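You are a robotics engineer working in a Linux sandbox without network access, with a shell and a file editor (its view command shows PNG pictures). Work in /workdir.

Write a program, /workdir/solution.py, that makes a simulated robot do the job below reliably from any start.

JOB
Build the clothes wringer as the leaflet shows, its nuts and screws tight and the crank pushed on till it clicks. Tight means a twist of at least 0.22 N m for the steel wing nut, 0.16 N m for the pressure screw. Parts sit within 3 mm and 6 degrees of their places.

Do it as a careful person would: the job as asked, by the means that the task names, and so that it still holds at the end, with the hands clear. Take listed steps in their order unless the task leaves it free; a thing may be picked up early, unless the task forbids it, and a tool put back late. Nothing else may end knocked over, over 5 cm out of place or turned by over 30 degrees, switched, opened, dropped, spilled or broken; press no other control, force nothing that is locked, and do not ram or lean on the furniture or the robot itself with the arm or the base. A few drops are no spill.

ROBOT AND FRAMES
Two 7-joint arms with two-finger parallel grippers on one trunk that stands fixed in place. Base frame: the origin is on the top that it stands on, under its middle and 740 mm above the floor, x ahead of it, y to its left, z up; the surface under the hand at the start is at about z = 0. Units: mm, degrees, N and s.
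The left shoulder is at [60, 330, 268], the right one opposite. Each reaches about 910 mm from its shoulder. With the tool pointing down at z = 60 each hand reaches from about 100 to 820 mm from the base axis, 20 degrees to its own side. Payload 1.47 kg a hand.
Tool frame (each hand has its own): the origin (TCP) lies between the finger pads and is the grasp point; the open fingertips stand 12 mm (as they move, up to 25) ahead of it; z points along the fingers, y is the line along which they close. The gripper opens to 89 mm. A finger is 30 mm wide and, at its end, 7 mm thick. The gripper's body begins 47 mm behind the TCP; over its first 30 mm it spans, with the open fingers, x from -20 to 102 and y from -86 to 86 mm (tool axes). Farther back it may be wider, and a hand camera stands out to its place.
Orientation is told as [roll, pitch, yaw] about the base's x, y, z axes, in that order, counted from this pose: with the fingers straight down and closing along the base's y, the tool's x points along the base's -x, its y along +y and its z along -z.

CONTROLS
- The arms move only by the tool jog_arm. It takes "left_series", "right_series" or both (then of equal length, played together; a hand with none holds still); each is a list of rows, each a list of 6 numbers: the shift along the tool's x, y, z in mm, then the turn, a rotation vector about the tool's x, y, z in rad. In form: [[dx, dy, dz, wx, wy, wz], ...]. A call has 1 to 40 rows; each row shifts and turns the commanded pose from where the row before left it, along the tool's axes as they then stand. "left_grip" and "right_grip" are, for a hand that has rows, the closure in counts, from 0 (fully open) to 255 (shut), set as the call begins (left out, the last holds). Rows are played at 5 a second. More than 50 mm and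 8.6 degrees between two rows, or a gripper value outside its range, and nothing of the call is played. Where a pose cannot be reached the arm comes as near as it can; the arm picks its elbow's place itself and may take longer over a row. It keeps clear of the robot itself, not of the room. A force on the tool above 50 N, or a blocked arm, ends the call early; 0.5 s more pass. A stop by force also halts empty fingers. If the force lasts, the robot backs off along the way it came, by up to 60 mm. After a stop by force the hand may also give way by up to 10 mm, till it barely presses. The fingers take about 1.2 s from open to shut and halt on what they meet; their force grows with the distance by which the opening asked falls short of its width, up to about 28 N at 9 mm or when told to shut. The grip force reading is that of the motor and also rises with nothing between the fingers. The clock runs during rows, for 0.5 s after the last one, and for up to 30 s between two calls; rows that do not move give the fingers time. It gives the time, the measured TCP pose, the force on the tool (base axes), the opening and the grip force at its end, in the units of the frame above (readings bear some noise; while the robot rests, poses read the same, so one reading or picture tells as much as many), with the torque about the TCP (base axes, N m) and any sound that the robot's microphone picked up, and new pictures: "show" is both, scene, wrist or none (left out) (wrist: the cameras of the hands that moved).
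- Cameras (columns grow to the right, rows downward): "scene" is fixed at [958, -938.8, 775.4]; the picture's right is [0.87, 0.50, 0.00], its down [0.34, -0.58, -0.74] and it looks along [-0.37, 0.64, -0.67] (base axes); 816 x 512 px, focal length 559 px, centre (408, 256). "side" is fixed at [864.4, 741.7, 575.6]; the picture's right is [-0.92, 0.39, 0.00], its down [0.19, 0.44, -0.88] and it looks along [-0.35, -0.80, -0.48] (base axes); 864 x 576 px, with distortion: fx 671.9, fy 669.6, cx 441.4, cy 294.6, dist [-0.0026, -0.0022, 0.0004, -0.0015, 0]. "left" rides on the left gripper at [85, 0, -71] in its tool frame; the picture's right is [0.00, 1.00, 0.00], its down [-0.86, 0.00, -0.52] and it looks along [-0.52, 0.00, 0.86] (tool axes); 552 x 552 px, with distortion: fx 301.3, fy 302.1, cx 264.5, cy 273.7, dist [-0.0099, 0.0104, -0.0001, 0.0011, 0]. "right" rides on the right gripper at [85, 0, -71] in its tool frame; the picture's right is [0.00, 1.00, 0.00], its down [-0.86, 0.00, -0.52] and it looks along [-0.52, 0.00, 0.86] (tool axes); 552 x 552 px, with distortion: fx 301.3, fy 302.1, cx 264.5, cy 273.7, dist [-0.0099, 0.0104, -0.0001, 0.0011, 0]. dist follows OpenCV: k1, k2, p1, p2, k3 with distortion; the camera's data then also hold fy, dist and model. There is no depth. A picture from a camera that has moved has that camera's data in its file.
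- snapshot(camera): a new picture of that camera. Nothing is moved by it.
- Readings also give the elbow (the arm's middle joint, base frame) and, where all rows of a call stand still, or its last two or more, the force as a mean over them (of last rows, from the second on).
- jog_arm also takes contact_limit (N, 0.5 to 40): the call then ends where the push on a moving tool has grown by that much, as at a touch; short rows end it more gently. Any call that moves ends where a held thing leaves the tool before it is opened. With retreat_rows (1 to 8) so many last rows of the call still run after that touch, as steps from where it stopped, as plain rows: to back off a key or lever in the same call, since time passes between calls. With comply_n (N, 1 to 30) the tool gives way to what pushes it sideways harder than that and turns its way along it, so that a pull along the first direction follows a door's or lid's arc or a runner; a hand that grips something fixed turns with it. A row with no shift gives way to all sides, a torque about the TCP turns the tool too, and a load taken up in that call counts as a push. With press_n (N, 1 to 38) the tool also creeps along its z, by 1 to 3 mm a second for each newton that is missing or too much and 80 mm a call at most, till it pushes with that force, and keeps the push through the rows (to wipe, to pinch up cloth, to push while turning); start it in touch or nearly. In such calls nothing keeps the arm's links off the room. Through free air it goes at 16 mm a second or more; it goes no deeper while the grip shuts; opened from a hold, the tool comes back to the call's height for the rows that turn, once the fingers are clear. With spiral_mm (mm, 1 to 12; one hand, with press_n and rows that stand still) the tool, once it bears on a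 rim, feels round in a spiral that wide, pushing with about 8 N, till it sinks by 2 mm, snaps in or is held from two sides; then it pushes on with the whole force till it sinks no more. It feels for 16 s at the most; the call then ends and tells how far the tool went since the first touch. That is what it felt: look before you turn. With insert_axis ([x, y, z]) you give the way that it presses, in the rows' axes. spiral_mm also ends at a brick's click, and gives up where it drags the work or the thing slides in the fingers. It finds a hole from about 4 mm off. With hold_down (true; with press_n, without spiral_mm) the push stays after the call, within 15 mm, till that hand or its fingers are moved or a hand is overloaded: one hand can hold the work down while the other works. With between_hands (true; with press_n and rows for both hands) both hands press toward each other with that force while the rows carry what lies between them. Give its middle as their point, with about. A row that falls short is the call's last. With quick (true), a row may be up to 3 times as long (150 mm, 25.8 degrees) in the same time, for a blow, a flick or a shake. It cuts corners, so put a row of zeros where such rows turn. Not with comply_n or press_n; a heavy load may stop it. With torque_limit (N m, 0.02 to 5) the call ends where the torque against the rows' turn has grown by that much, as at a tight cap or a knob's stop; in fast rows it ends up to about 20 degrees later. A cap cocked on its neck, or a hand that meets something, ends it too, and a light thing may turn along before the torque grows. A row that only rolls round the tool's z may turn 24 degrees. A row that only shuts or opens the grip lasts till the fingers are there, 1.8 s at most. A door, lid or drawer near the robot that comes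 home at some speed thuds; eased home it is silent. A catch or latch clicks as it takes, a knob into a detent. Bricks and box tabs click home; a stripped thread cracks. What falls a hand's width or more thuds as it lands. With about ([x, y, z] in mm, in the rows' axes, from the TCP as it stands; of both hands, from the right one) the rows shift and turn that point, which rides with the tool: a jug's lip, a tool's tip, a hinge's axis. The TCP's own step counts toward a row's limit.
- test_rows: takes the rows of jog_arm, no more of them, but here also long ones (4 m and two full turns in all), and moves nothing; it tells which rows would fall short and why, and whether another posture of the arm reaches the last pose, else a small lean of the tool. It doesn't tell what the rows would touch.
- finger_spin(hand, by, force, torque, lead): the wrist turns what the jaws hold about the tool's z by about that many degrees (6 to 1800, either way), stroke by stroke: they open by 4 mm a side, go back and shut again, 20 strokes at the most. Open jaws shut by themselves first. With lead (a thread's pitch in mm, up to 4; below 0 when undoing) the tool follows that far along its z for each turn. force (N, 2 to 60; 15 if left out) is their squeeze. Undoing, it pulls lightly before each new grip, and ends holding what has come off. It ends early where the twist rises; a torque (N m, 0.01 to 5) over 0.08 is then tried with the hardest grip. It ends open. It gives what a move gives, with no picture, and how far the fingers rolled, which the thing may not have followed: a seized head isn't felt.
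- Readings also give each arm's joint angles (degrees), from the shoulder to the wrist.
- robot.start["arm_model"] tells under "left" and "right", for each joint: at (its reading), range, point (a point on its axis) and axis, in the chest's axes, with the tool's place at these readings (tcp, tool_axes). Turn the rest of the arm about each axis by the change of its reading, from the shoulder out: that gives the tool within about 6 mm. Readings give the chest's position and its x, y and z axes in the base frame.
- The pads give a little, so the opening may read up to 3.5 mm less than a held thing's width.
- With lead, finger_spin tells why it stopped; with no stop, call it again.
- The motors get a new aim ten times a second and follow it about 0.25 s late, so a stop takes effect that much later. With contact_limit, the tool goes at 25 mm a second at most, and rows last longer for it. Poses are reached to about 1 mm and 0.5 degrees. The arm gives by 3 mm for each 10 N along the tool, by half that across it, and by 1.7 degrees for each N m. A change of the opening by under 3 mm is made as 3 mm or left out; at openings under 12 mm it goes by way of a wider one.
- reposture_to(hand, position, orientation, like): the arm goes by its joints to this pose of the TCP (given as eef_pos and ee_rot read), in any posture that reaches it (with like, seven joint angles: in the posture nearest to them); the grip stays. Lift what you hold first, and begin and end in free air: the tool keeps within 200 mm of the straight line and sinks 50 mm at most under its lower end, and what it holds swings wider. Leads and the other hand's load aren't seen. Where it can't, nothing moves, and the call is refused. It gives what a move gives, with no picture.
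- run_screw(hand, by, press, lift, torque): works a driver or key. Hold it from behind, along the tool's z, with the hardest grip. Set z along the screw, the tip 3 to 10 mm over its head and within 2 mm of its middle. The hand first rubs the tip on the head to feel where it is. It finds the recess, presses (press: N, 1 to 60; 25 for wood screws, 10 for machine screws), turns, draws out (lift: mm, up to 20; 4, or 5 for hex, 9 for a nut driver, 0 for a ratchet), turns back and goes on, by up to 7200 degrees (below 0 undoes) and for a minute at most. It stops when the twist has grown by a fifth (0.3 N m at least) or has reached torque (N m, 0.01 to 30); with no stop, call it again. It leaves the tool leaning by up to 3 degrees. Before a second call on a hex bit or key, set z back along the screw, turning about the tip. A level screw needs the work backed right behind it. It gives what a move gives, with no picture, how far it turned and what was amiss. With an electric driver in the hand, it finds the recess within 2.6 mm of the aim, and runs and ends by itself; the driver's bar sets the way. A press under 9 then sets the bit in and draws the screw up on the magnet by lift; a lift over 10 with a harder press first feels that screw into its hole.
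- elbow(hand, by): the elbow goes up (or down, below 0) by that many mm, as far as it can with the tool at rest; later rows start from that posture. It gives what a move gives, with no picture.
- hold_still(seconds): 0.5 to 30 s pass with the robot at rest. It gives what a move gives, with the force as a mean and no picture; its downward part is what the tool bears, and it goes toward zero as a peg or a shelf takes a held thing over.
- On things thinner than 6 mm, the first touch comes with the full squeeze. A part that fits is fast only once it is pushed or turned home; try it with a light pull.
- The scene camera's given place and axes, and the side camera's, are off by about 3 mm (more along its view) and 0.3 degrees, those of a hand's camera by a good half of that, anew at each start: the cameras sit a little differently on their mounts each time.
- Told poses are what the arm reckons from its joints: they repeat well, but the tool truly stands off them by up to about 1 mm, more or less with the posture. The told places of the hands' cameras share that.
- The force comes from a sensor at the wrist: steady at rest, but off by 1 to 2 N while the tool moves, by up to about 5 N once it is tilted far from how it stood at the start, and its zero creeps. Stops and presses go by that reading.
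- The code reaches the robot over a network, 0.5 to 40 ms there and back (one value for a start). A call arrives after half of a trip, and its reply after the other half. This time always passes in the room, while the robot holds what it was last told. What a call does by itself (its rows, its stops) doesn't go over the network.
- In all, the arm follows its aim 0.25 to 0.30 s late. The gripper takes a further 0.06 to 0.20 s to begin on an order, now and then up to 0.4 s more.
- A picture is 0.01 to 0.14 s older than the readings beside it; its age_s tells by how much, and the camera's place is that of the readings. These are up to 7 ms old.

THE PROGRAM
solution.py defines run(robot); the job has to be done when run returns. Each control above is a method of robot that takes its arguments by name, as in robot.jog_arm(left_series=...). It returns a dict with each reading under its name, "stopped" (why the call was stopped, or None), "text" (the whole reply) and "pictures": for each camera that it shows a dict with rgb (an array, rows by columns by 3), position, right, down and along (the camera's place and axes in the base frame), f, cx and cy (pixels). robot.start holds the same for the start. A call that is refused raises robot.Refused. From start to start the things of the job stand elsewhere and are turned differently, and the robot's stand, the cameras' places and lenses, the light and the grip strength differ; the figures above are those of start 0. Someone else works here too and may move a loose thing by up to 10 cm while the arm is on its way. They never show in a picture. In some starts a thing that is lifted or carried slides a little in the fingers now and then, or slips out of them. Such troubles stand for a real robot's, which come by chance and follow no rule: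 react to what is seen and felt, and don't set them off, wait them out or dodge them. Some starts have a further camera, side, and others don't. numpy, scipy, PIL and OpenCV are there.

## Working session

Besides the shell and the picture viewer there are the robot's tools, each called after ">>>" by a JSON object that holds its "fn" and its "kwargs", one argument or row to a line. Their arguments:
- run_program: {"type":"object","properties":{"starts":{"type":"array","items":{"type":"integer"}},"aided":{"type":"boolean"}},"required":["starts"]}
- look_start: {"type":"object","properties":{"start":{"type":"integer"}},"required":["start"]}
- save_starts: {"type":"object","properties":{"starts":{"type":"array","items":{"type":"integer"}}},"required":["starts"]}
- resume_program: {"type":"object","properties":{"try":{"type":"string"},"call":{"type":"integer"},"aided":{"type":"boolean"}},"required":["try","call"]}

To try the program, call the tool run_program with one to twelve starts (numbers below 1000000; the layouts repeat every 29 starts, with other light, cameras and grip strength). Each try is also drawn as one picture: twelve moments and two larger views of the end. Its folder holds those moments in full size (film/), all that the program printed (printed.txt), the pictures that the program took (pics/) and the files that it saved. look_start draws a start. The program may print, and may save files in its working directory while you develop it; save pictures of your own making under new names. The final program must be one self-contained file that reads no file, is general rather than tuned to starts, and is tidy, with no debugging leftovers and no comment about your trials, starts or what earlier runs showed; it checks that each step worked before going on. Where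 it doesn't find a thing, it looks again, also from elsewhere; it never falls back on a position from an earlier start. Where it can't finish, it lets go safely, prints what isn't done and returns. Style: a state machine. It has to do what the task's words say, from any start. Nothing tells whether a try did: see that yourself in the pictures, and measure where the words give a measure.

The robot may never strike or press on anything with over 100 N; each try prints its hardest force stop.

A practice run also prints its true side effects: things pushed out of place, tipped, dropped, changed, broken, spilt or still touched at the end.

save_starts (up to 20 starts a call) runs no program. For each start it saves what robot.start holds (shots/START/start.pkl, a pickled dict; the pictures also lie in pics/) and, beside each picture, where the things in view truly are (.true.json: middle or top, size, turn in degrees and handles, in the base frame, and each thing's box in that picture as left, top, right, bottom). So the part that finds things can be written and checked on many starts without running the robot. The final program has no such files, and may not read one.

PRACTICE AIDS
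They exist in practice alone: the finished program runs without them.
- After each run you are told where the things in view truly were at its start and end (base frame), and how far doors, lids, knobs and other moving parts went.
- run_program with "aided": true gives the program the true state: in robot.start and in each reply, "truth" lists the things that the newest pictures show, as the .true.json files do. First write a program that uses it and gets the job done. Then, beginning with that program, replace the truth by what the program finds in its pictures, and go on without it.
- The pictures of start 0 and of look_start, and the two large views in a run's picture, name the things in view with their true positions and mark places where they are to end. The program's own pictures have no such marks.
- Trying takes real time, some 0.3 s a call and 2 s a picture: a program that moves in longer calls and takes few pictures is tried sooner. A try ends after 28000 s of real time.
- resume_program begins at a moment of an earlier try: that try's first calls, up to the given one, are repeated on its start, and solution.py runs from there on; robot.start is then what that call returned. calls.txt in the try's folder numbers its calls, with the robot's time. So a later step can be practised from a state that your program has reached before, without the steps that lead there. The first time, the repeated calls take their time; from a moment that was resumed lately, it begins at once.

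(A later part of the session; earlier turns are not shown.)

```bash
cd /workdir/dev; cat p40_vision.py p50_arm.py
```

```text
# ---------------------------------------------------------------- pictures

# Each paint as ranges of log(red / green), log(green / blue) and brightness.
PAINTS = {
    'green': ((-0.8, -0.22), (0.05, 0.42), (20, 200)),
    'wood': ((-0.02, 0.22), (0.1, 0.48), (120, 300)),
    'white': ((-0.06, 0.12), (-0.06, 0.24), (90, 300)),
    'grey': ((-0.2, 0.06), (-0.2, 0.12), (40, 300)),
    'brass': ((-0.02, 0.24), (0.04, 1.5), (60, 300)),
    'brown': ((0.26, 0.55), (0.22, 0.75), (55, 235)),
    'orange': ((0.33, 0.7), (0.2, 0.65), (90, 300)),
    'red': ((0.45, 2.0), (-0.15, 0.2), (70, 300)),
    'blue': ((-0.9, -0.12), (-0.95, -0.22), (25, 300)),
}


def sample(image, pixels):
    spots = np.asarray(pixels, np.float32).reshape(-1, pixels.shape[-2], 2)
    values = cv2.remap(image, spots[..., 0], spots[..., 1], cv2.INTER_LINEAR)
    return values.reshape(pixels.shape[:-1] + image.shape[2:])


def edge_field(tone, blur, faint):
    """Edge directions as doubled angles, of length near 1 wherever the contrast is clear."""
    smooth = cv2.GaussianBlur(tone, (0, 0), blur)
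    gx, gy = (cv2.Sobel(smooth, cv2.CV_32F, *order, scale=blur / 8) for order in ((1, 0), (0, 1)))
    terms = np.dstack([np.sum(gx * gx - gy * gy, 2), np.sum(2 * gx * gy, 2), np.sum(gx * gx + gy * gy, 2)])
    terms = cv2.GaussianBlur(terms, (0, 0), 0.7 * blur)
    around = cv2.GaussianBlur(terms[..., 2], (0, 0), 1.5 * blur)
    field = terms[..., :2] / (0.6 * terms[..., 2] + 0.4 * around + faint ** 2)[..., None]
    return 1.3 * field - 0.8 * cv2.GaussianBlur(field, (0, 0), 3 * blur)


def balance(tangents):
    """Weights that keep a few short edges from being outvoted by many parallel ones."""
    weights = np.sum((unit(tangents) @ unit(tangents).T) ** 8, 1) ** -0.6
    return weights / weights.sum()


class View:
    """A hand camera's picture, freed of distortion, and where it was taken."""

    def __init__(self, picture, opening, mount):
        left, _, right = np.linalg.svd(np.array([picture['right'], picture['down'], picture['along']]).T)
        self.told = pose(picture['position'], left @ right)
        self.pose, self.tool = self.told @ mount, self.told @ inverse(CAMERA)
        self.focal, self.centre = picture['f'], np.array([picture['cx'], picture['cy']]) - 0.5
        lens, ideal = (np.array([[self.focal, 0, self.centre[0]], [0, fy, self.centre[1]], [0, 0, 1]])
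                       for fy in (picture.get('fy', self.focal), self.focal))
        self.size = np.array(picture['rgb'].shape[1::-1])
        maps = cv2.initUndistortRectifyMap(lens, np.asarray(picture.get('dist', np.zeros(5)), float), None, ideal,
                                           tuple(map(int, self.size)), cv2.CV_32FC1)
        self.rgb = cv2.remap(np.asarray(picture['rgb'], np.float32), *maps, cv2.INTER_LINEAR,
                             borderMode=cv2.BORDER_REPLICATE)
        self.tone = np.sqrt(self.rgb * 255)
        self.smooth = cv2.GaussianBlur(self.tone, (0, 0), 0.7)
        self.hand = hand_shape(int(np.clip(round(opening), 0, 89)), whole=False)
        self.cache = {}

    def field(self, blur):
        if blur not in self.cache:
            self.cache[blur] = edge_field(self.tone, blur, 3.0)
        return self.cache[blur]

    def paint(self, name):
        """For each pixel, from 0 to 1, how well it agrees with a paint."""
        if name not in self.cache:
            smooth = cv2.GaussianBlur(self.rgb, (0, 0), 1.0) + 2
            red, green, blue = np.log(smooth).transpose(2, 0, 1)
            measures = zip((red - green, green - blue, smooth.max(2)), PAINTS[name], (0.08, 0.1, 25))
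            self.cache[name] = np.prod([np.clip(1 + np.minimum(value - low, high - value) / soft, 0, 1)
                                        for value, (low, high), soft in measures], 0).astype(np.float32)
        return self.cache[name]

    def pixels(self, local):
        return self.focal * local[..., :2] / np.maximum(local[..., 2:], 1.0) + self.centre

    def project(self, points):
        return self.pixels(apply(inverse(self.pose), points))

    def shows(self, points, others=()):
        """Which points lie in the picture with neither the hand nor the other things before them."""
        pixels = self.project(points)
        shown = (apply(inverse(self.pose), points)[:, 2] > 25) & np.all((pixels > 5) & (pixels < self.size - 6), 1)
        for (shape, where), margin in zip([(self.hand, self.tool), *others], itertools.chain([2.0], itertools.repeat(0.3))):
            if shown.any():
                into = inverse(where)
                shown[shown] = ~shape.blocks(apply(into, self.pose[:3, 3]), apply(into, points[shown]), margin)
        return shown

    def edges(self, shape, where, others=()):
        """The shape's visible edge points and tangents, in its own axes."""
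        eye = apply(inverse(where), self.pose[:3, 3])
        points, tangents = shape.seen(eye)
        shown = self.shows(apply(where, points), others)
        shown &= np.abs(np.sum(unit(points - eye) * unit(tangents), 1)) < 0.97
        return points[shown], tangents[shown]

    def agreement(self, points, tangents, poses, blur):
        """For each pose of a thing, how well the picture's edges run along its edges, at best 1."""
        local = inverse(self.pose) @ poses
        turned = local[:, :3, :3].transpose(0, 2, 1)
        spots, ways = points @ turned + local[:, None, :3, 3], tangents @ turned
        dx, dy = np.moveaxis(ways[..., :2] - spots[..., :2] / spots[..., 2:] * ways[..., 2:], -1, 0)
        field = sample(self.field(blur), self.pixels(spots))
        along = (field[..., 0] * (dy * dy - dx * dx) - 2 * field[..., 1] * dx * dy) / (dx * dx + dy * dy + 1e-9)
        return along @ balance(tangents)

    def colour(self, shape, where, others=()):
        """How well the picture shows the thing's paints where it would be."""
        points = apply(where, shape.inner)
        shown = self.shows(points, others)
        if not shown.any():
            return 0.5
        pixels, paints = self.project(points[shown]), shape.paints[shown]
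        return float(np.concatenate([sample(self.paint(paint), pixels[paints == paint]) for paint in set(paints)]).mean())

    def constraints(self, shape, where, reach, others=()):
        """Rows that tie small moves of the thing and of the camera to the edges found within reach (px)."""
        points, tangents = self.edges(shape, where, others)
        if len(points) < 6:
            return np.zeros((0, 12)), np.zeros(0)
        local = inverse(self.pose) @ where
        spots, ways = apply(local, points), tangents @ local[:3, :3].T
        slope = spots[:, :2] / spots[:, 2:]
        along = unit(ways[:, :2] - slope * ways[:, 2:])
        across = np.c_[-along[:, 1], along[:, 0]]
        steps = np.arange(-reach - 1, reach + 1.01, 0.5)
        line = self.pixels(spots)[:, None] + steps[:, None] * across[:, None]
        profile = sum(sample(self.smooth, line + shift * along[:, None]) for shift in (-1, 0, 1)) / 3
        contrast = np.linalg.norm(profile[:, 2:] - profile[:, :-2], axis=2)
        before, here, after = contrast[:, :-2], contrast[:, 1:-1], contrast[:, 2:]
        peaks = np.where((here >= before) & (here > after), here * np.exp(-0.8 * (steps[2:-2] / reach) ** 2), 0)
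        best = np.arange(len(points)), peaks.argmax(1)
        bend = np.minimum(before[best] - 2 * here[best] + after[best], -1e-6)
        offset = steps[2:-2][best[1]] + np.clip(0.25 * (before[best] - after[best]) / bend, -0.5, 0.5)
        weight = np.clip((np.where(peaks[best] > 0, here[best], 0) - 3) / 10, 0, 1)
        weight *= np.clip(1 - (offset / (reach + 0.5)) ** 2, 0, 1) ** 2 / (1 + (offset / max(0.5, reach / 3)) ** 2)
        weight = np.sqrt(weight * min(1.0, 60 / len(points))) / 0.5
        pull = self.focal / spots[:, 2:] * np.c_[across, -np.sum(across * slope, 1)]
        own = pull @ local[:3, :3]
        return np.c_[own, np.cross(points, own), -pull, -np.cross(spots, pull)] * weight[:, None], offset * weight


def spread(x, y, z, roll, pitch, yaw):
    """How uncertain a pose is along and about its own axes, from mm and degrees."""
    return np.r_[x, y, z, np.radians([roll, pitch, yaw])]


def twists(steps):
    poses = np.tile(np.eye(4), (len(steps), 1, 1))
    poses[:, :3, 3], poses[:, :3, :3] = steps[:, :3], Rotation.from_rotvec(steps[:, 3:]).as_matrix()
    return poses


def align(view, shape, where, doubt, others=()):
    """Searches the poses about a guess for the one whose edges agree best with the picture."""
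    points, tangents = view.edges(shape, where, others)
    if len(points) < 8:
        return where
    every = len(points) // 120 + 1
    points, tangents, random = points[::every], tangents[::every], np.random.default_rng(0)
    parents = np.zeros((1, 6))
    for blur, scale, count in ((2.5, 1.0, 700), (2.5, 0.4, 300), (1.0, 0.2, 300), (1.0, 0.08, 200)):
        steps = np.vstack([parents, parents[random.integers(len(parents), size=count)]
                           + random.normal(size=(count, 6)) * scale])
        scores = view.agreement(points, tangents, where @ twists(steps * doubt), blur) - 0.006 * np.sum(steps ** 2, 1)
        parents = steps[np.argsort(-scores)[:12]]
    return where @ twist(parents[0] * doubt)


def refine(views, shape, where, prior, doubt, others=(), reaches=(2.5, 2.0, 1.5, 1.5)):
    """Fits a pose to the edges in the pictures, drawn toward a prior of the given doubt."""
    for reach in reaches:
        normal, right = np.diag(doubt ** -2.0), -untwist(inverse(prior) @ where) / doubt ** 2
        for view in views:
            rows, offsets = view.constraints(shape, where, reach, others)
            normal, right = normal + rows[:, :6].T @ rows[:, :6], right + rows[:, :6].T @ offsets
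        where = where @ twist(np.linalg.solve(normal, right))
    return where


def likeness(view, shape, where, others=()):
    """From 0 to 1, how much the picture shows this thing at this pose; None if it is mostly out of sight."""
    points, tangents = view.edges(shape, where, others)
    if len(points) < max(8, 0.2 * len(shape.seen(apply(inverse(where), view.pose[:3, 3]))[0])):
        return None
    edges = float(view.agreement(points, tangents, where[None], 1.0)[0])
    return edges * (0.5 + 0.5 * view.colour(shape, where, others)) if len(shape.inner) else edges


def track(view, shape, guess, doubt, others=()):
    """The pose near a guess at which the picture shows the thing, and its likeness there."""
    where = refine([view], shape, align(view, shape, guess, doubt, others), guess, doubt, others)
    return where, likeness(view, shape, where, others) or 0.0


def calibrate(views, frame, others=()):
    """Fits a camera's seat on its hand together with the frame's pose, from pictures taken all round."""
    mount, level = np.zeros(6), frame
    doubt = np.r_[spread(20, 20, 0.7, 0.15, 0.15, 5), spread(1.5, 1.5, 2.2, 0.2, 0.2, 0.2)]
    for reach in (5, 4, 3, 2.5, 2, 1.5, 1.5):
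        normal, right = np.diag(doubt ** -2.0), -np.r_[untwist(inverse(level) @ frame), mount] / doubt ** 2
        for view in views:
            view.pose = view.told @ twist(mount)
            rows, offsets = view.constraints(FRAME, frame, reach, others)
            normal, right = normal + rows.T @ rows, right + rows.T @ offsets
        step = np.linalg.solve(normal, right)
        frame, mount = frame @ twist(step[:6]), mount + step[6:]
    for view in views:
        view.pose = view.told @ twist(mount)
    return twist(mount), frame


def sweep(view, shape, lying, centre, half_span, period, count):
    """Slides and turns the thing's outline over a top view of the table; gives the poses that agree best."""
    points, tangents = shape.seen(apply(inverse(lying), (0, 0, 1e4)))
    points, tangents = apply(lying, points), tangents @ lying[:3, :3].T
    lengths = np.linalg.norm(tangents[:, :2], axis=1)
    nearness = np.exp(-((points[:, 2, None] - points[:, 2]) / 6) ** 2)
    height = points[np.argmax(nearness @ lengths), 2]
    level = (lengths > 0.3) & (np.abs(points[:, 2] - height) < 12)
    weights = balance(tangents[level, :2]) * np.sqrt(lengths[level])
    points, tangents = points[level, :2] @ (1, 1j), unit(tangents[level, :2]) @ (1, 1j)
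    inner = apply(lying, shape.inner)[:, :2] @ (1, 1j)
    radius = np.abs(points).max()
    cell = float(np.clip(radius / 16, 1.0, 2.5))
    size = cv2.getOptimalDFTSize(int(2 * (half_span + radius) / cell))
    axis = (np.arange(size) - size // 2) * cell
    ground = np.dstack([*np.meshgrid(centre[0] + axis, centre[1] + axis), np.full((size, size), height)])
    pixels = view.project(ground)
    inside = cv2.erode(np.all((pixels > 2) & (pixels < view.size - 3), 2).astype(np.uint8), np.ones((7, 7)))
    field = edge_field(sample(view.smooth, pixels), 1.0, 4.0) * inside[..., None]
    layers = [(fft.fft2(field[..., 0] + 1j * field[..., 1]), points, -tangents ** 2 * weights / weights.sum(), 2)]
    for paint in set(shape.paints):
        mine = inner[shape.paints == paint]
        layers.append((fft.fft2(sample(view.paint(paint), pixels) - 1), mine, np.full(len(mine), 0.5 / len(inner)), 0))
    yaws = np.linspace(0, period, max(1, int(np.radians(period) * radius / (2.5 * cell))), endpoint=False)
    scores = np.empty((len(yaws), size, size), np.float32)
    for index, turn in enumerate(np.exp(1j * np.radians(yaws))):
        total = 0
        for spectrum, spots, weights, power in layers:
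            stamp, cells = np.zeros((size, size), np.complex64), np.round(spots * turn / cell)
            np.add.at(stamp, (cells.imag.astype(int), cells.real.astype(int)), weights * turn ** power)
            total = total + spectrum * np.conj(fft.fft2(stamp))
        scores[index] = fft.ifft2(total).real
    scores[:, np.abs(axis) > half_span] = scores[:, :, np.abs(axis) > half_span] = -1
    found, near = [], int(np.ceil(max(5.0, 0.15 * radius) / cell))
    for _ in range(count):
        index, row, column = np.unravel_index(scores.argmax(), scores.shape)
        found.append((float(scores[index, row, column]), flat(*ground[row, column, :2], 0, yaws[index]) @ lying))
        scores[np.abs(wrap(yaws - yaws[index], period)) < 25,
               max(row - near, 0):row + near + 1, max(column - near, 0):column + near + 1] = -1
    return found
# ---------------------------------------------------------------- the arms

class Setback(Exception):
    """A step did not work out as it should."""


def upright(position, yaw, pitch=0.0):
    """A tool pose with the fingers down, pitched so that the camera looks more steeply."""
    return pose(position, rot(Z, yaw) @ rot(Y, pitch) @ DOWN)


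def lean_and_yaw(tool):
    """Splits a tool's orientation into its lean from straight down (rotation vector) and its yaw."""
    axis = np.cross(-Z, tool[:3, 2])
    lean = unit(axis) * np.arctan2(np.linalg.norm(axis), -tool[2, 2])
    return lean, yaw_of(Rotation.from_rotvec(-lean).as_matrix() @ tool[:3, :3] @ DOWN)


def paced(poses, pace, turn):
    """Takes poses from a finely drawn path at most `pace` mm and `turn` degrees apart, easing in and out."""
    steps = np.array([untwist(inverse(a) @ b) for a, b in zip(poses, poses[1:])])
    effort = np.maximum(np.linalg.norm(steps[:, :3], axis=1) / pace,
                        np.degrees(np.linalg.norm(steps[:, 3:], axis=1)) / turn)
    marks = np.r_[0, np.cumsum(effort + 1e-9)]
    ramp = max(1.0, pace / 10)
    for count in itertools.count(1):
        speeds = np.minimum(1, np.minimum(np.arange(1, count + 1), np.arange(count, 0, -1)) / ramp)
        if speeds.sum() >= marks[-1] - 1e-6:
            break
    places = np.interp(np.cumsum(speeds) / speeds.sum() * marks[-1], marks, np.arange(len(marks)))
    indices = np.minimum(places.astype(int), len(steps) - 1)
    return [poses[i] @ twist(steps[i] * (place - i)) for i, place in zip(indices, places)]


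def nearest(path, tool):
    """The pose on a path that lies nearest to the given one."""
    fine = [a @ twist(untwist(inverse(a) @ b) * share)
            for a, b in zip(path, path[1:]) for share in np.linspace(0, 1, 17)]
    return min(fine, key=lambda near: np.hypot(*gap(near, tool)))


class Chain:
    """An arm's joints, to tell beforehand whether and how it reaches a pose with its elbow up."""

    def __init__(self, model, chest):
        self.at, self.limits = np.array(model['at']), np.array(model['range'])
        self.axes, self.points = unit(model['axis']) @ chest[:3, :3].T, apply(chest, model['point'])
        self.tool = chest @ pose(model['tcp'], np.array(model['tool_axes']).T)
        self.shoulder = self.points[0]

    def forward(self, angles):
        """The tool's pose, and each joint's axis and point."""
        turns = Rotation.from_rotvec(self.axes * np.radians(angles - self.at)[:, None]).as_matrix()
        moved, axes, points = np.eye(4), [], []
        for turn, axis, point in zip(turns, self.axes, self.points):
            axes.append(moved[:3, :3] @ axis)
            points.append(apply(moved, point))
            moved = moved @ pose(point - turn @ point, turn)
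        return moved @ self.tool, np.array(axes), np.array(points)

    def bearing(self, tool):
        """The direction of the wrist from the shoulder."""
        wrist = apply(tool, (0, 0, -247)) - self.shoulder
        return float(np.degrees(np.arctan2(wrist[1], wrist[0])))

    def wound_yaw(self, tool):
        """The tool's yaw, counted so that going evenly between two values never crosses the wrist's stop."""
        return self.bearing(tool) + (lean_and_yaw(tool)[1] - self.bearing(tool)) % 360

    def stretch(self, tool):
        """How much of its length the arm needs."""
        wrist = apply(tool, (0, 0, -247)) - self.shoulder
        return float(np.hypot(np.hypot(*wrist[:2]) + 76 * tool[2, 2], wrist[2]) / 649)

    def solve(self, tool):
        """The joint angles for a pose, or None if it is out of reach or near a joint's stop."""
        wound = self.wound_yaw(tool) - self.bearing(tool)
        if self.stretch(tool) > 0.965 or not 15 < wound < 345:
            return None
        angles = np.array([0.0, 15, 0, 85, 0, 70, 0])
        now, axes, _ = self.forward(angles)
        angles[0] = axes[0, 2] * (self.bearing(tool) - self.bearing(now))
        angles[6] = axes[6, 2] * (wound - self.wound_yaw(now) + self.bearing(now))
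        free = [0, 1, 3, 4, 5, 6]
        for _ in range(25):
            now, axes, points = self.forward(angles)
            miss = np.r_[(tool - now)[:3, 3] / 300, Rotation.from_matrix(tool[:3, :3] @ now[:3, :3].T).as_rotvec()]
            if np.linalg.norm(miss) < 3e-3:
                within = np.all((angles > self.limits[:, 0] + 12) & (angles < self.limits[:, 1] - 12))
                return angles if within and angles[5] > 12 and abs(angles[4]) < 100 else None
            rates = np.c_[np.cross(axes, now[:3, 3] - points) / 300, axes][free].T
            step = np.degrees(np.linalg.solve(rates.T @ rates + 1e-4 * np.eye(6), rates.T @ miss))
            angles[free] += step * min(1.0, 25 / np.abs(step).max())
        return None


class Arm:
    """One arm with its gripper and camera; `aim` is the pose that it was last told."""

    def __init__(self, robot, side, readings):
        self.robot, self.side, self.readings = robot, side, readings
        chest = pose(readings['chest position'], np.array(readings['chest axes']).T)
        self.chain = Chain(readings['arm_model'][side], chest)
        self.aim, self.mount = self.pose, np.eye(4)
        self.load, self.told_opening = None, self.opening

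    def read(self, name):
        return np.array(self.readings[f'{self.side}_{name}'], float)

    @property
    def pose(self):
        return pose(self.read('eef_pos'), Rotation.from_euler('xyz', self.read('ee_rot'), degrees=True).as_matrix() @ DOWN)

    @property
    def opening(self):
        return float(self.read('grip_width'))

    @property
    def wrench(self):
        """Force and torque on the tool, in the base's axes."""
        averaged = f'{self.side}_mean force' in self.readings
        return np.r_[self.read('mean force' if averaged else 'ft_force'), self.read('wrist_torque')]

    def call(self, control, **arguments):
        reply = getattr(self.robot, control)(**arguments)
        for key in [key for key in self.readings if key.endswith('mean force')]:
            del self.readings[key]
        self.readings.update(reply)
        return reply

    def play(self, poses, opening=None, rest=0, **options):
        """Goes through the poses and stays for `rest` rows; tells why it was stopped, if it was."""
        poses = list(poses) + [poses[-1] if len(poses) else self.aim] * rest
        if opening is not None:
            options[f'{self.side}_grip'], self.told_opening = closure(opening), opening
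        for first in range(0, len(poses), 40):
            path = [self.aim] + poses[first:first + 40]
            rows = [np.round(untwist(inverse(a) @ b), 6).tolist() for a, b in zip(path, path[1:])]
            stopped = self.call('jog_arm', **{f'{self.side}_series': rows}, **options)['stopped']
            if 'press_n' in options or (stopped and "on the row's line" not in stopped):
                self.aim = self.pose
            else:
                self.aim = nearest(path, self.pose) if stopped else path[-1]
            if stopped:
                return stopped
        return None

    def way_to(self, goal, pace=30.0, turn=7.0, start=None):
        start = self.aim if start is None else start
        way = untwist(inverse(start) @ goal)
        return paced([start @ twist(way * share) for share in np.linspace(0, 1, 9)], pace, turn)

    def line(self, goal, pace=30.0, turn=7.0, **options):
        return self.play(self.way_to(goal, pace, turn), **options)

    def move(self, goal, pace=30.0, **options):
        """Goes straight through free air."""
        stopped = self.line(goal, pace, **options)
        if stopped:
            raise Setback(f'the {self.side} arm was stopped: {stopped}')

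    def grip(self, opening):
        """Opens or shuts the fingers on the spot and waits for them."""
        self.play([], opening, rest=2)

    def travel(self, goal, ceiling, opening=None):
        """Goes to a pose over everything in the way; ceiling(points) is the height that the points must keep."""
        start, body = self.aim, hand_shape(int(min(89, max(self.told_opening, self.opening, opening or 0)))).skin[::3]
        if self.load:
            body = np.vstack([body, apply(self.load[1], self.load[0].skin)])
        ends = [np.r_[end[:3, 3], lean_and_yaw(end)[0], self.chain.wound_yaw(end)] for end in (start, goal)]
        ways = np.linspace(*ends, 40)
        path = [pose(way[:3], Rotation.from_rotvec(way[3:6]).as_matrix() @ rot(Z, way[6]) @ DOWN) for way in ways]
        needs = np.array([way[2] + np.max(ceiling(spots) - spots[:, 2])
                          for way, spots in zip(ways, (apply(tool, body) for tool in path))])
        stride = max(np.linalg.norm(ways[1, :2] - ways[0, :2]), 2 * abs(ways[1, 6] - ways[0, 6]), 0.5)
        apart = np.maximum(np.abs(np.arange(40)[:, None] - np.arange(40)) - 1, 0) * stride
        heights = np.maximum(ways[:, 2], np.max(needs - 1.5 * apart, 1))
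        path = [start] + [shifted(tool, Z * (height - tool[2, 3])) for tool, height in zip(path, heights)] + [goal]
        stopped = self.play(paced(path, 36.0 if self.load else 48.0, 8.2), opening, rest=1)
        if not stopped and np.any(np.greater(gap(self.pose, goal), (2.5, 0.7))):
            self.play([], rest=2)
            self.aim = self.pose
            stopped = self.line(goal, rest=2)
        if stopped or np.any(np.greater(gap(self.pose, goal), (5, 2))):
            self.aim = self.pose
            raise Setback(f'the {self.side} arm did not arrive: {stopped or "it fell short"}')

    def unwind(self, goal):
        """Goes by its joints to a pose in free air, with the elbow up and the wrist unwound."""
        orientation = Rotation.from_matrix(goal[:3, :3] @ DOWN).as_euler('xyz', degrees=True)
        stopped = self.call('reposture_to', hand=self.side, position=goal[:3, 3].tolist(),
                            orientation=orientation.tolist(), like=self.chain.solve(goal).tolist())['stopped']
        self.aim = self.pose if stopped else goal

    def look(self):
        picture = self.robot.snapshot(camera=self.side)['pictures'][self.side]
        return View(picture, self.opening, self.mount)
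```

```bash
cd /workdir/dev; cat p60_plan.py
```

```text
# ---------------------------------------------------------------- how parts are taken and where they go

@dataclass
class Grip:
    """The tool's pose in a part's axes, the part's width there, and how reluctantly the grip is chosen."""
    pose: np.ndarray
    width: float
    cost: float


def grips(closing, width, places, pitches=(0,), rolls=(0,)):
    """Grips closing along the part's x or y, for each (offset, fingertip height, cost), pitch and roll."""
    aside, found = np.cross(Z, closing), []
    for (offset, height, cost), pitch, roll, sign in itertools.product(places, pitches, rolls, SIDES):
        for side, way in itertools.product(SIDES if offset else (1,), SIDES if pitch else (1,)):
            fingers = rot(closing, way * pitch) @ -Z
            axes = np.array([np.cross(sign * closing, fingers), sign * closing, fingers]).T
            tip = aside * side * offset + Z * (height + 15.5 * np.sin(np.radians(pitch)))
            tool = pose(rotation=rot(aside, roll)) @ pose(tip - fingers * fingertip(width), axes)
            found.append(Grip(tool, width, cost + pitch / 12))
    return found


def crank_grips():
    """The crank is held by its arm, aslant, so that it can be turned from lying to hanging."""
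    return [Grip(pose((0, along, 0)) @ grip.pose, grip.width, along / 30)
            for along, pitch in ((32, 30), (34, 38), (36, 45), (38, 52))
            for grip in grips(X, 10, [(0, -7, 0)], (pitch,)) if grip.pose[1, 2] > 0]


@dataclass
class Kind:
    """A sort of thing: how many there are, how it lies and looks, and how it can be held."""
    count: int
    rest: float
    period: float
    usual: float
    doubt: np.ndarray
    grips: list


ROLLER_GRIPS = grips(Y, 40, [(22, -9, 0), (30, -9, 0.5), (0, -9, 0)], (0, 14))
KINDS = {
    'frame': Kind(1, 0, 180, 0.46, spread(12, 5, 0.7, 0.2, 0.2, 1.5), []),
    'beam': Kind(1, 22, 180, 1.0, spread(5, 3, 2, 2, 0.7, 1), grips(Y, 54, [(0, -5, 0), (20, -5, 1)], (0, 10))),
    'board': Kind(2, 20, 180, 0.88, spread(6, 4, 3, 7, 2, 1.5),
                  grips(Y, 45.6, [(0, -4.5, 0), (20, -4.5, 0.5)], rolls=(17, -17))
                  + grips(Y, 44, [(0, -3, 1), (25, -3, 1.5), (45, -3, 2.5)])),
    'bar': Kind(1, 20, 180, 0.77, spread(5, 3, 2, 2, 0.7, 1), grips(Y, 32, [(0, -6, 0), (20, -6, 1)], (0, 10))),
    'crank roller': Kind(1, 24, 360, 0.63, spread(6, 3, 1.5, 0.01, 0.7, 1), ROLLER_GRIPS),
    'plain roller': Kind(1, 24, 180, 0.78, spread(6, 3, 1.5, 0.01, 0.7, 1), ROLLER_GRIPS),
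    'pan': Kind(1, 14, 180, 0.55, spread(6, 3, 1.5, 1, 0.7, 1), grips(Y, 50, [(22, -1, 0), (22, 3, 1)], (0, 10))),
    'crank': Kind(1, 14.7, 360, 0.6, spread(3, 3, 1, 1, 1, 2), crank_grips()),
    'saddle': Kind(2, 18, 180, 0.41, spread(2.5, 2.5, 1, 1.5, 1.5, 5),
                   grips(X, 33, [(15, -8, 0), (0, -8, 0.5)], (0, 12)) + grips(X, 8, [(0, 3, 2)]) + grips(Y, 8, [(0, 3, 2)])),
    'bearing': Kind(2, 14, 180, 0.42, spread(2.5, 2.5, 1, 1.5, 1.5, 5), grips(X, 33, [(15, 1, 0), (0, 1, 1)], (0, 12))),
    'screw': Kind(2, 4, 180, 0.42, spread(3, 3, 1, 1, 1, 6), grips(Y, 7.4, [(0, 36, 0)])),
    'spring': Kind(2, 4, 1, 0.63, spread(2, 2, 1, 1, 1, 0.01),
                   grips(X, 17.5, [(0, 17.5, 0)]) + grips(Y, 17.5, [(0, 17.5, 0)])),
    'nut': Kind(2, 4, 180, 0.43, spread(2, 2, 1, 1, 1, 7), grips(Y, 3.5, [(0, 12.5, 0)])),
}


@dataclass
class Step:
    """A leaflet step for one part.

    goals: the poses, in the frame's axes, at which the hand may leave the part.
    rims: how far out from there, along the way in, the part passes edges on which it can catch.
    play: by how much it may be off along x and y and still pass them.
    fall: from how high it may be let slide home where the hand can't follow it.
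    """
    name: str
    kind: str
    goals: list
    rims: tuple
    play: tuple
    fall: float = 0.0
    twist: float = 0.0
    lasting: bool = True

    @property
    def long(self):
        return np.ptp(SHAPES[self.kind].corners) > 150

    @property
    def aslant(self):
        return self.lasting and self.kind in ('board', 'crank')

    @property
    def axes(self):
        """Turns the part's axes so that z points back along the way in."""
        return pose(rotation=rot(Y, 90 if self.lasting and self.kind == 'crank' else 0))

    def off(self, goal, height, offset=(0, 0, 0)):
        """A goal drawn back along the way in, shifted across it, and swung by so many mm at the posts."""
        return goal @ self.axes @ flat(*offset[:2], height, np.degrees(offset[2] / POST)) @ inverse(self.axes)

    def standoff(self, tool):
        """From where the hand comes to a pose at the frame, and to where it leaves."""
        return tool @ pose((0, 0, -55)) if self.aslant else shifted(tool, Z * 25)


def turned(x, y, z, by):
    return [flat(x, y, z, yaw) for yaw in range(0, 360, by)]


def tipped_board(side):
    """A board goes onto its pins tipped outward, to make room for the hand beside the rollers."""
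    return [pose((0, side * 53.5, 68.2 + 14.5 * np.tan(np.radians(tip))), rot(X, -side * tip)) @ goal
            for tip in (14, 18) for goal in turned(0, 0, 6, 180)]


ENDS = (('right', -1), ('left', 1))
STEPS = [
    Step('drip pan', 'pan', turned(0, 0, 22, 180), (168, 6), (2, 2)),
    *[Step(f'{name} bearing', 'bearing', turned(end * POST, 0, 62, 180), (128, 124.5), (1, 0.8), 80) for name, end in ENDS],
    Step('plain roller', 'plain roller', turned(0, 0, 66.3, 180), (134, 25, 10), (1.5, 1.2)),
    Step('crank roller', 'crank roller', turned(0, 0, 106.3, 360), (87, 80, 74), (1.5, 0.8)),
    *[Step(f'{name} saddle', 'saddle', turned(end * POST, 0, 132.5, 180), (61.5, 57.5), (1, 0.6), 25) for name, end in ENDS],
    *[Step(f'{name} spring', 'spring', turned(end * POST, 0, 132.8, 30), (47,), (3, 3), 36) for name, end in ENDS],
    Step('pressure bar', 'bar', turned(0, 0, 162.3, 180), (23.7,), (1.2, 0.6)),
    Step('top beam', 'beam', turned(0, 0, 188, 180), (28,), (0.7, 0.7)),
    *[Step(f'{name} wing nut', 'nut', turned(end * POST, -end * 20, 196, 30), (12,), (1, 1), twist=0.22) for name, end in ENDS],
    *[Step(f'{name} pressure screw', 'screw', turned(end * 58, 0, 171.5, 30), (24.5,), (1, 1), twist=0.16) for name, end in ENDS],
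    *[Step(f'{name} feed board', 'board', tipped_board(side), (7,), (1, 1)) for name, side in (('near', 1), ('far', -1))],
    Step('crank', 'crank', [pose((171, 0, 106.3), rot(X, swing - 90)) for swing in (0, 8, 16, 24, 32)], (10.6,), (0.8, 0.8)),
]


@dataclass(eq=False)
class Thing:
    """Something that has been seen. Once it is built in, `seat` is its pose in the frame's axes."""
    kind: str
    pose: np.ndarray
    seat: np.ndarray = None

    @property
    def shape(self):
        return SHAPES[self.kind]


@dataclass
class Plan:
    """Which arm takes a part by which grip, opened how wide, to which goal, and how far above it lets go."""
    arm: object
    grip: Grip
    opening: float
    goal: np.ndarray
    release: float


def clearance(shape, where, others):
    """The least gap between a shape and the others, negative where they overlap; at most 8 mm."""
    least = 8.0
    for other, there in others:
        for a, b, into in ((shape, other, inverse(there) @ where), (other, shape, inverse(where) @ there)):
            points = apply(into, a.skin)
            points = points[np.all((points > b.low - least) & (points < b.high + least), 1)]
            if len(points):
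                least = min(least, float(b.depth(points).min()))
    return least


class Bench:
    """What is known of the table: the frame, the parts and the room around them."""

    def __init__(self, frame):
        self.frame, self.things, self.trays = frame, [], {}

    def set_frame(self, frame):
        self.frame = frame
        for thing in self.things:
            if thing.seat is not None:
                thing.pose = frame @ thing.seat

    def loose(self, kind=None):
        return [thing for thing in self.things if thing.seat is None and kind in (None, thing.kind)]

    def missing(self):
        kinds = [thing.kind for thing in self.things] + ['frame']
        return [kind for kind, sort in KINDS.items() if kinds.count(kind) < sort.count]

    def built(self, but=None):
        return [(thing.shape, thing.pose) for thing in self.things if thing.seat is not None and thing is not but]

    def wringer(self, but=None):
        return [(FRAME, self.frame)] + self.built(but)

    def solids(self, but=None):
        return [(FRAME, self.frame)] + [(thing.shape, thing.pose) for thing in self.things if thing is not but]

    def add_tray(self, view, side, centre):
        """Fits a tray to the blue in a picture: a large one on either side, the small one ahead."""
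        axis, shape = np.arange(-230.0, 231), LARGE_TRAY if side else SMALL_TRAY
        ground = np.dstack([*np.meshgrid(centre[0] + axis, centre[1] + axis), np.full((461, 461), 14.0)])
        blue, brush = (sample(view.paint('blue'), view.project(ground)) > 0.5).astype(np.uint8), np.ones((3, 3))
        blue = cv2.morphologyEx(cv2.morphologyEx(blue, cv2.MORPH_CLOSE, brush), cv2.MORPH_OPEN, brush)
        for outline in cv2.findContours(blue, cv2.RETR_EXTERNAL, cv2.CHAIN_APPROX_SIMPLE)[0]:
            middle, size, yaw = cv2.minAreaRect(outline)
            if np.allclose(sorted(size), sorted(2 * shape.high[:2]), atol=20):
                self.trays[side] = flat(*(np.add(centre, middle) - 230), 0, wrap(yaw, 90) + 180 * (side < 0))

    def leaflet(self, points):
        """The height of the room that is left to the leaflet on its stand, beside and behind the frame."""
        foot = min(self.frame[0, 3] - 110, 340)
        beside = (points[:, 1] > self.frame[1, 3] - 30) & (points[:, 0] > 90)
        return np.where(beside, np.clip((foot - points[:, 0]) * 1.8, 0, 275), 0)

    def ceiling(self, points):
        """The height above which points can be moved about freely."""
        x, y, _ = np.abs(apply(inverse(self.frame), points)).T
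        peak = max(where[2, 3] + shape.high[2] for shape, where in self.wringer()) + 20
        top = np.where((x < 160) & (y < 55), peak, np.where((x < 250) & (y < 100), 135, 75))
        return np.maximum(top, self.leaflet(points + (-20, 20, 0)) + 15)

    def room_for(self, tool, opening, but, margin):
        """Whether the hand at this pose keeps clear of the table, the room and all parts but one."""
        hand = hand_shape(int(round(opening)))
        skin = apply(tool, hand.skin)
        if np.any(skin[:, 2] < self.leaflet(skin) + 1.5) or skin[:, 1].max() > self.frame[1, 3] + 620:
            return False
        trays = [(LARGE_TRAY if side else SMALL_TRAY, where) for side, where in self.trays.items()]
        return clearance(hand, tool, self.solids(but) + trays) > margin

    def sightings(self, view, kinds, centre, half_span):
        """The likeliest poses of some kinds of thing in a picture, each with its likeness as a share of the usual."""
        found = []
        for kind in kinds:
            sort, shape = KINDS[kind], SHAPES[kind]
            for score, guess in sweep(view, shape, pose((0, 0, sort.rest)), centre, half_span, sort.period, 6):
                if score > 0.1:
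                    where, likely = track(view, shape, guess, sort.doubt, self.wringer())
                    found.append((likely / sort.usual, Thing(kind, where)))
        return found

    def review(self, view):
        """Forgets the loose parts that a picture no longer shows where they were."""
        for thing in self.loose():
            others, sort = self.solids(thing), KINDS[thing.kind]
            if np.mean(view.shows(apply(thing.pose, thing.shape.corners))) > 0.9:
                if track(view, thing.shape, thing.pose, sort.doubt, others)[1] < 0.5 * sort.usual:
                    self.things.remove(thing)

    def take_in(self, sightings, least):
        """Adds the best sightings, the plainest kinds first, that are still missing and overlap nothing known."""
        for likely, thing in sorted(sightings, key=lambda item: (list(KINDS).index(item[1].kind), -item[0])):
            if thing.kind in self.missing() and likely > least and not self.occupied(thing):
                self.things.append(thing)

    def occupied(self, thing):
        def within(a, here, b, there):
            points = apply(inverse(there) @ here, a.skin)
            inside = np.all((points[:, :2] > b.low[:2]) & (points[:, :2] < b.high[:2]), 1)
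            return np.mean(inside & (b.depth(points) < 5))
        return any(max(within(thing.shape, thing.pose, *other), within(*other, thing.shape, thing.pose)) > 0.15
                   for other in self.solids(thing))


def strain(arm, tool):
    """How awkward a pose is for an arm: far out, across the table, or with the wrist near its stop."""
    wound = arm.chain.wound_yaw(tool) - arm.chain.bearing(tool)
    across = max(0.0, -np.sign(arm.chain.shoulder[1]) * tool[1, 3])
    return (max(0.0, arm.chain.stretch(tool) - 0.8) * 12) ** 2 + across / 200 + (abs(wound - 180) / 160) ** 4


def parting_opening(grip):
    return max(grip.width + 6, 13.0)


def pick_opening(bench, arm, thing, grip):
    """The widest useful opening with which the hand gets at a part by this grip, or None."""
    tool = thing.pose @ grip.pose
    way = [tool] + [shifted(tool @ pose((0, 0, -30)), Z * lift) for lift in (0, 40, 80)]
    if tool[2, 2] > -0.55 or any(arm.chain.solve(at) is None for at in (way[0], way[-1])):
        return None
    for spare in (14, 10, 6):
        opening = float(np.clip(grip.width + spare, 13, 88))
        if all(bench.room_for(at, opening, thing, 1.2) for at in way):
            return opening
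    return None


def release_height(bench, arm, thing, grip, goal, step):
    """The least height above a goal at which the hand can let go of the part, or None."""
    def tool(height):
        return bench.frame @ step.off(goal, height) @ grip.pose

    def free(at):
        return bench.room_for(at, parting_opening(grip), thing, 1.2)

    outside = step.standoff(tool(step.rims[0] + 4))
    if outside[2, 2] > -0.55 or any(arm.chain.solve(at) is None for at in (outside, tool(0))):
        return None
    if step.twist and not 235 < arm.chain.wound_yaw(outside) - arm.chain.bearing(outside) < 305:
        return None
    for lift in np.arange(0, step.fall + 1, 1.0 if step.fall < 40 else 3.0):
        if free(tool(lift)):
            higher = [tool(height) for height in np.arange(step.rims[0] + 4, lift, -15)]
            return float(lift) if all(map(free, higher + [outside, shifted(outside, Z * 40)])) else None
    return None


def make_plan(bench, arms, things, step):
    """The easiest way to take one of the parts straight to its place: the part and the plan, or None."""
    options = [(grip.cost + strain(arm, thing.pose @ grip.pose) + strain(arm, bench.frame @ goal @ grip.pose)
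                + tilt_of(inverse(step.goals[0]) @ goal) / 6, thing, arm, grip, goal)
               for thing in things for arm in arms for grip in KINDS[thing.kind].grips for goal in step.goals]
    best, lowest, openings = None, np.inf, {}
    for cost, thing, arm, grip, goal in sorted(options, key=lambda option: option[0]):
        if cost >= lowest:
            break
        key = thing, arm, id(grip)
        if key not in openings:
            openings[key] = pick_opening(bench, arm, thing, grip)
        release = openings[key] and release_height(bench, arm, thing, grip, goal, step)
        if release is not None:
            cost += release / 25 + (grip.width + 14 - openings[key]) / 6
            if cost < lowest:
                best, lowest = (thing, Plan(arm, grip, openings[key], goal, release)), cost
    return best


def resting_places(bench, kind):
    """Where a part can be laid down to be taken anew: a board on a tray's ribs, the others on the table."""
    if kind == 'board':
        places = [tray @ flat(0, 100, 20, 0) for side, tray in bench.trays.items() if side]
    else:
        x, y, _ = bench.frame[:3, 3]
        long = np.ptp(SHAPES[kind].corners) > 150
        places = [flat(x - 165, y - (210 if long else 110), -SHAPES[kind].low[2], yaw) for yaw in ((90,) if long else (0, 90))]
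    return [place @ flat(0, 0, 0, yaw) for place in places for yaw in (0, 180)]


def make_detour(bench, arms, things, step):
    """A step that lays one of the parts down where it can be taken to its place, with the part and the plan."""
    for thing in things:
        now, places = thing.pose, []
        for thing.pose in resting_places(bench, thing.kind):
            if clearance(thing.shape, thing.pose, bench.solids(thing)) > 4 and make_plan(bench, arms, [thing], step):
                places.append(inverse(bench.frame) @ thing.pose)
        thing.pose = now
        detour = Step(step.name, step.kind, places, (2,), (5, 5), lasting=False)
        found = places and make_plan(bench, arms, [thing], detour)
        if found:
            return detour, *found
    return None


class Hunt:
    """Narrows down where an opening lies from the places at which a part has caught on its rim."""

    def __init__(self, step):
        self.play, self.ends = np.array(step.play), SIDES if step.long else (0,)
        self.guesses = np.random.default_rng(0).normal(size=(900, 3)) * (1.2, 1.0, 0.8 * step.long)
        self.weights = np.ones(len(self.guesses))

    def passes(self, offsets, end):
        x, y, swing = np.moveaxis(self.guesses[:, None] - offsets, -1, 0)
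        return 1 / (1 + ((x / self.play[0]) ** 2 + ((y + end * swing) / self.play[1]) ** 2) ** 3)

    def caught(self, offset, lever):
        """Takes in a touch at this offset, felt `lever` mm along the part from its middle."""
        for end in self.ends:
            passing = self.passes(offset[None], end)[:, 0]
            self.weights *= 0.3 + passing if end * lever < -70 else 1.05 - passing

    def best(self):
        tries = self.guesses[:300]
        return tries[np.argmax(self.weights @ np.prod([self.passes(tries, end) for end in self.ends], 0))]
```

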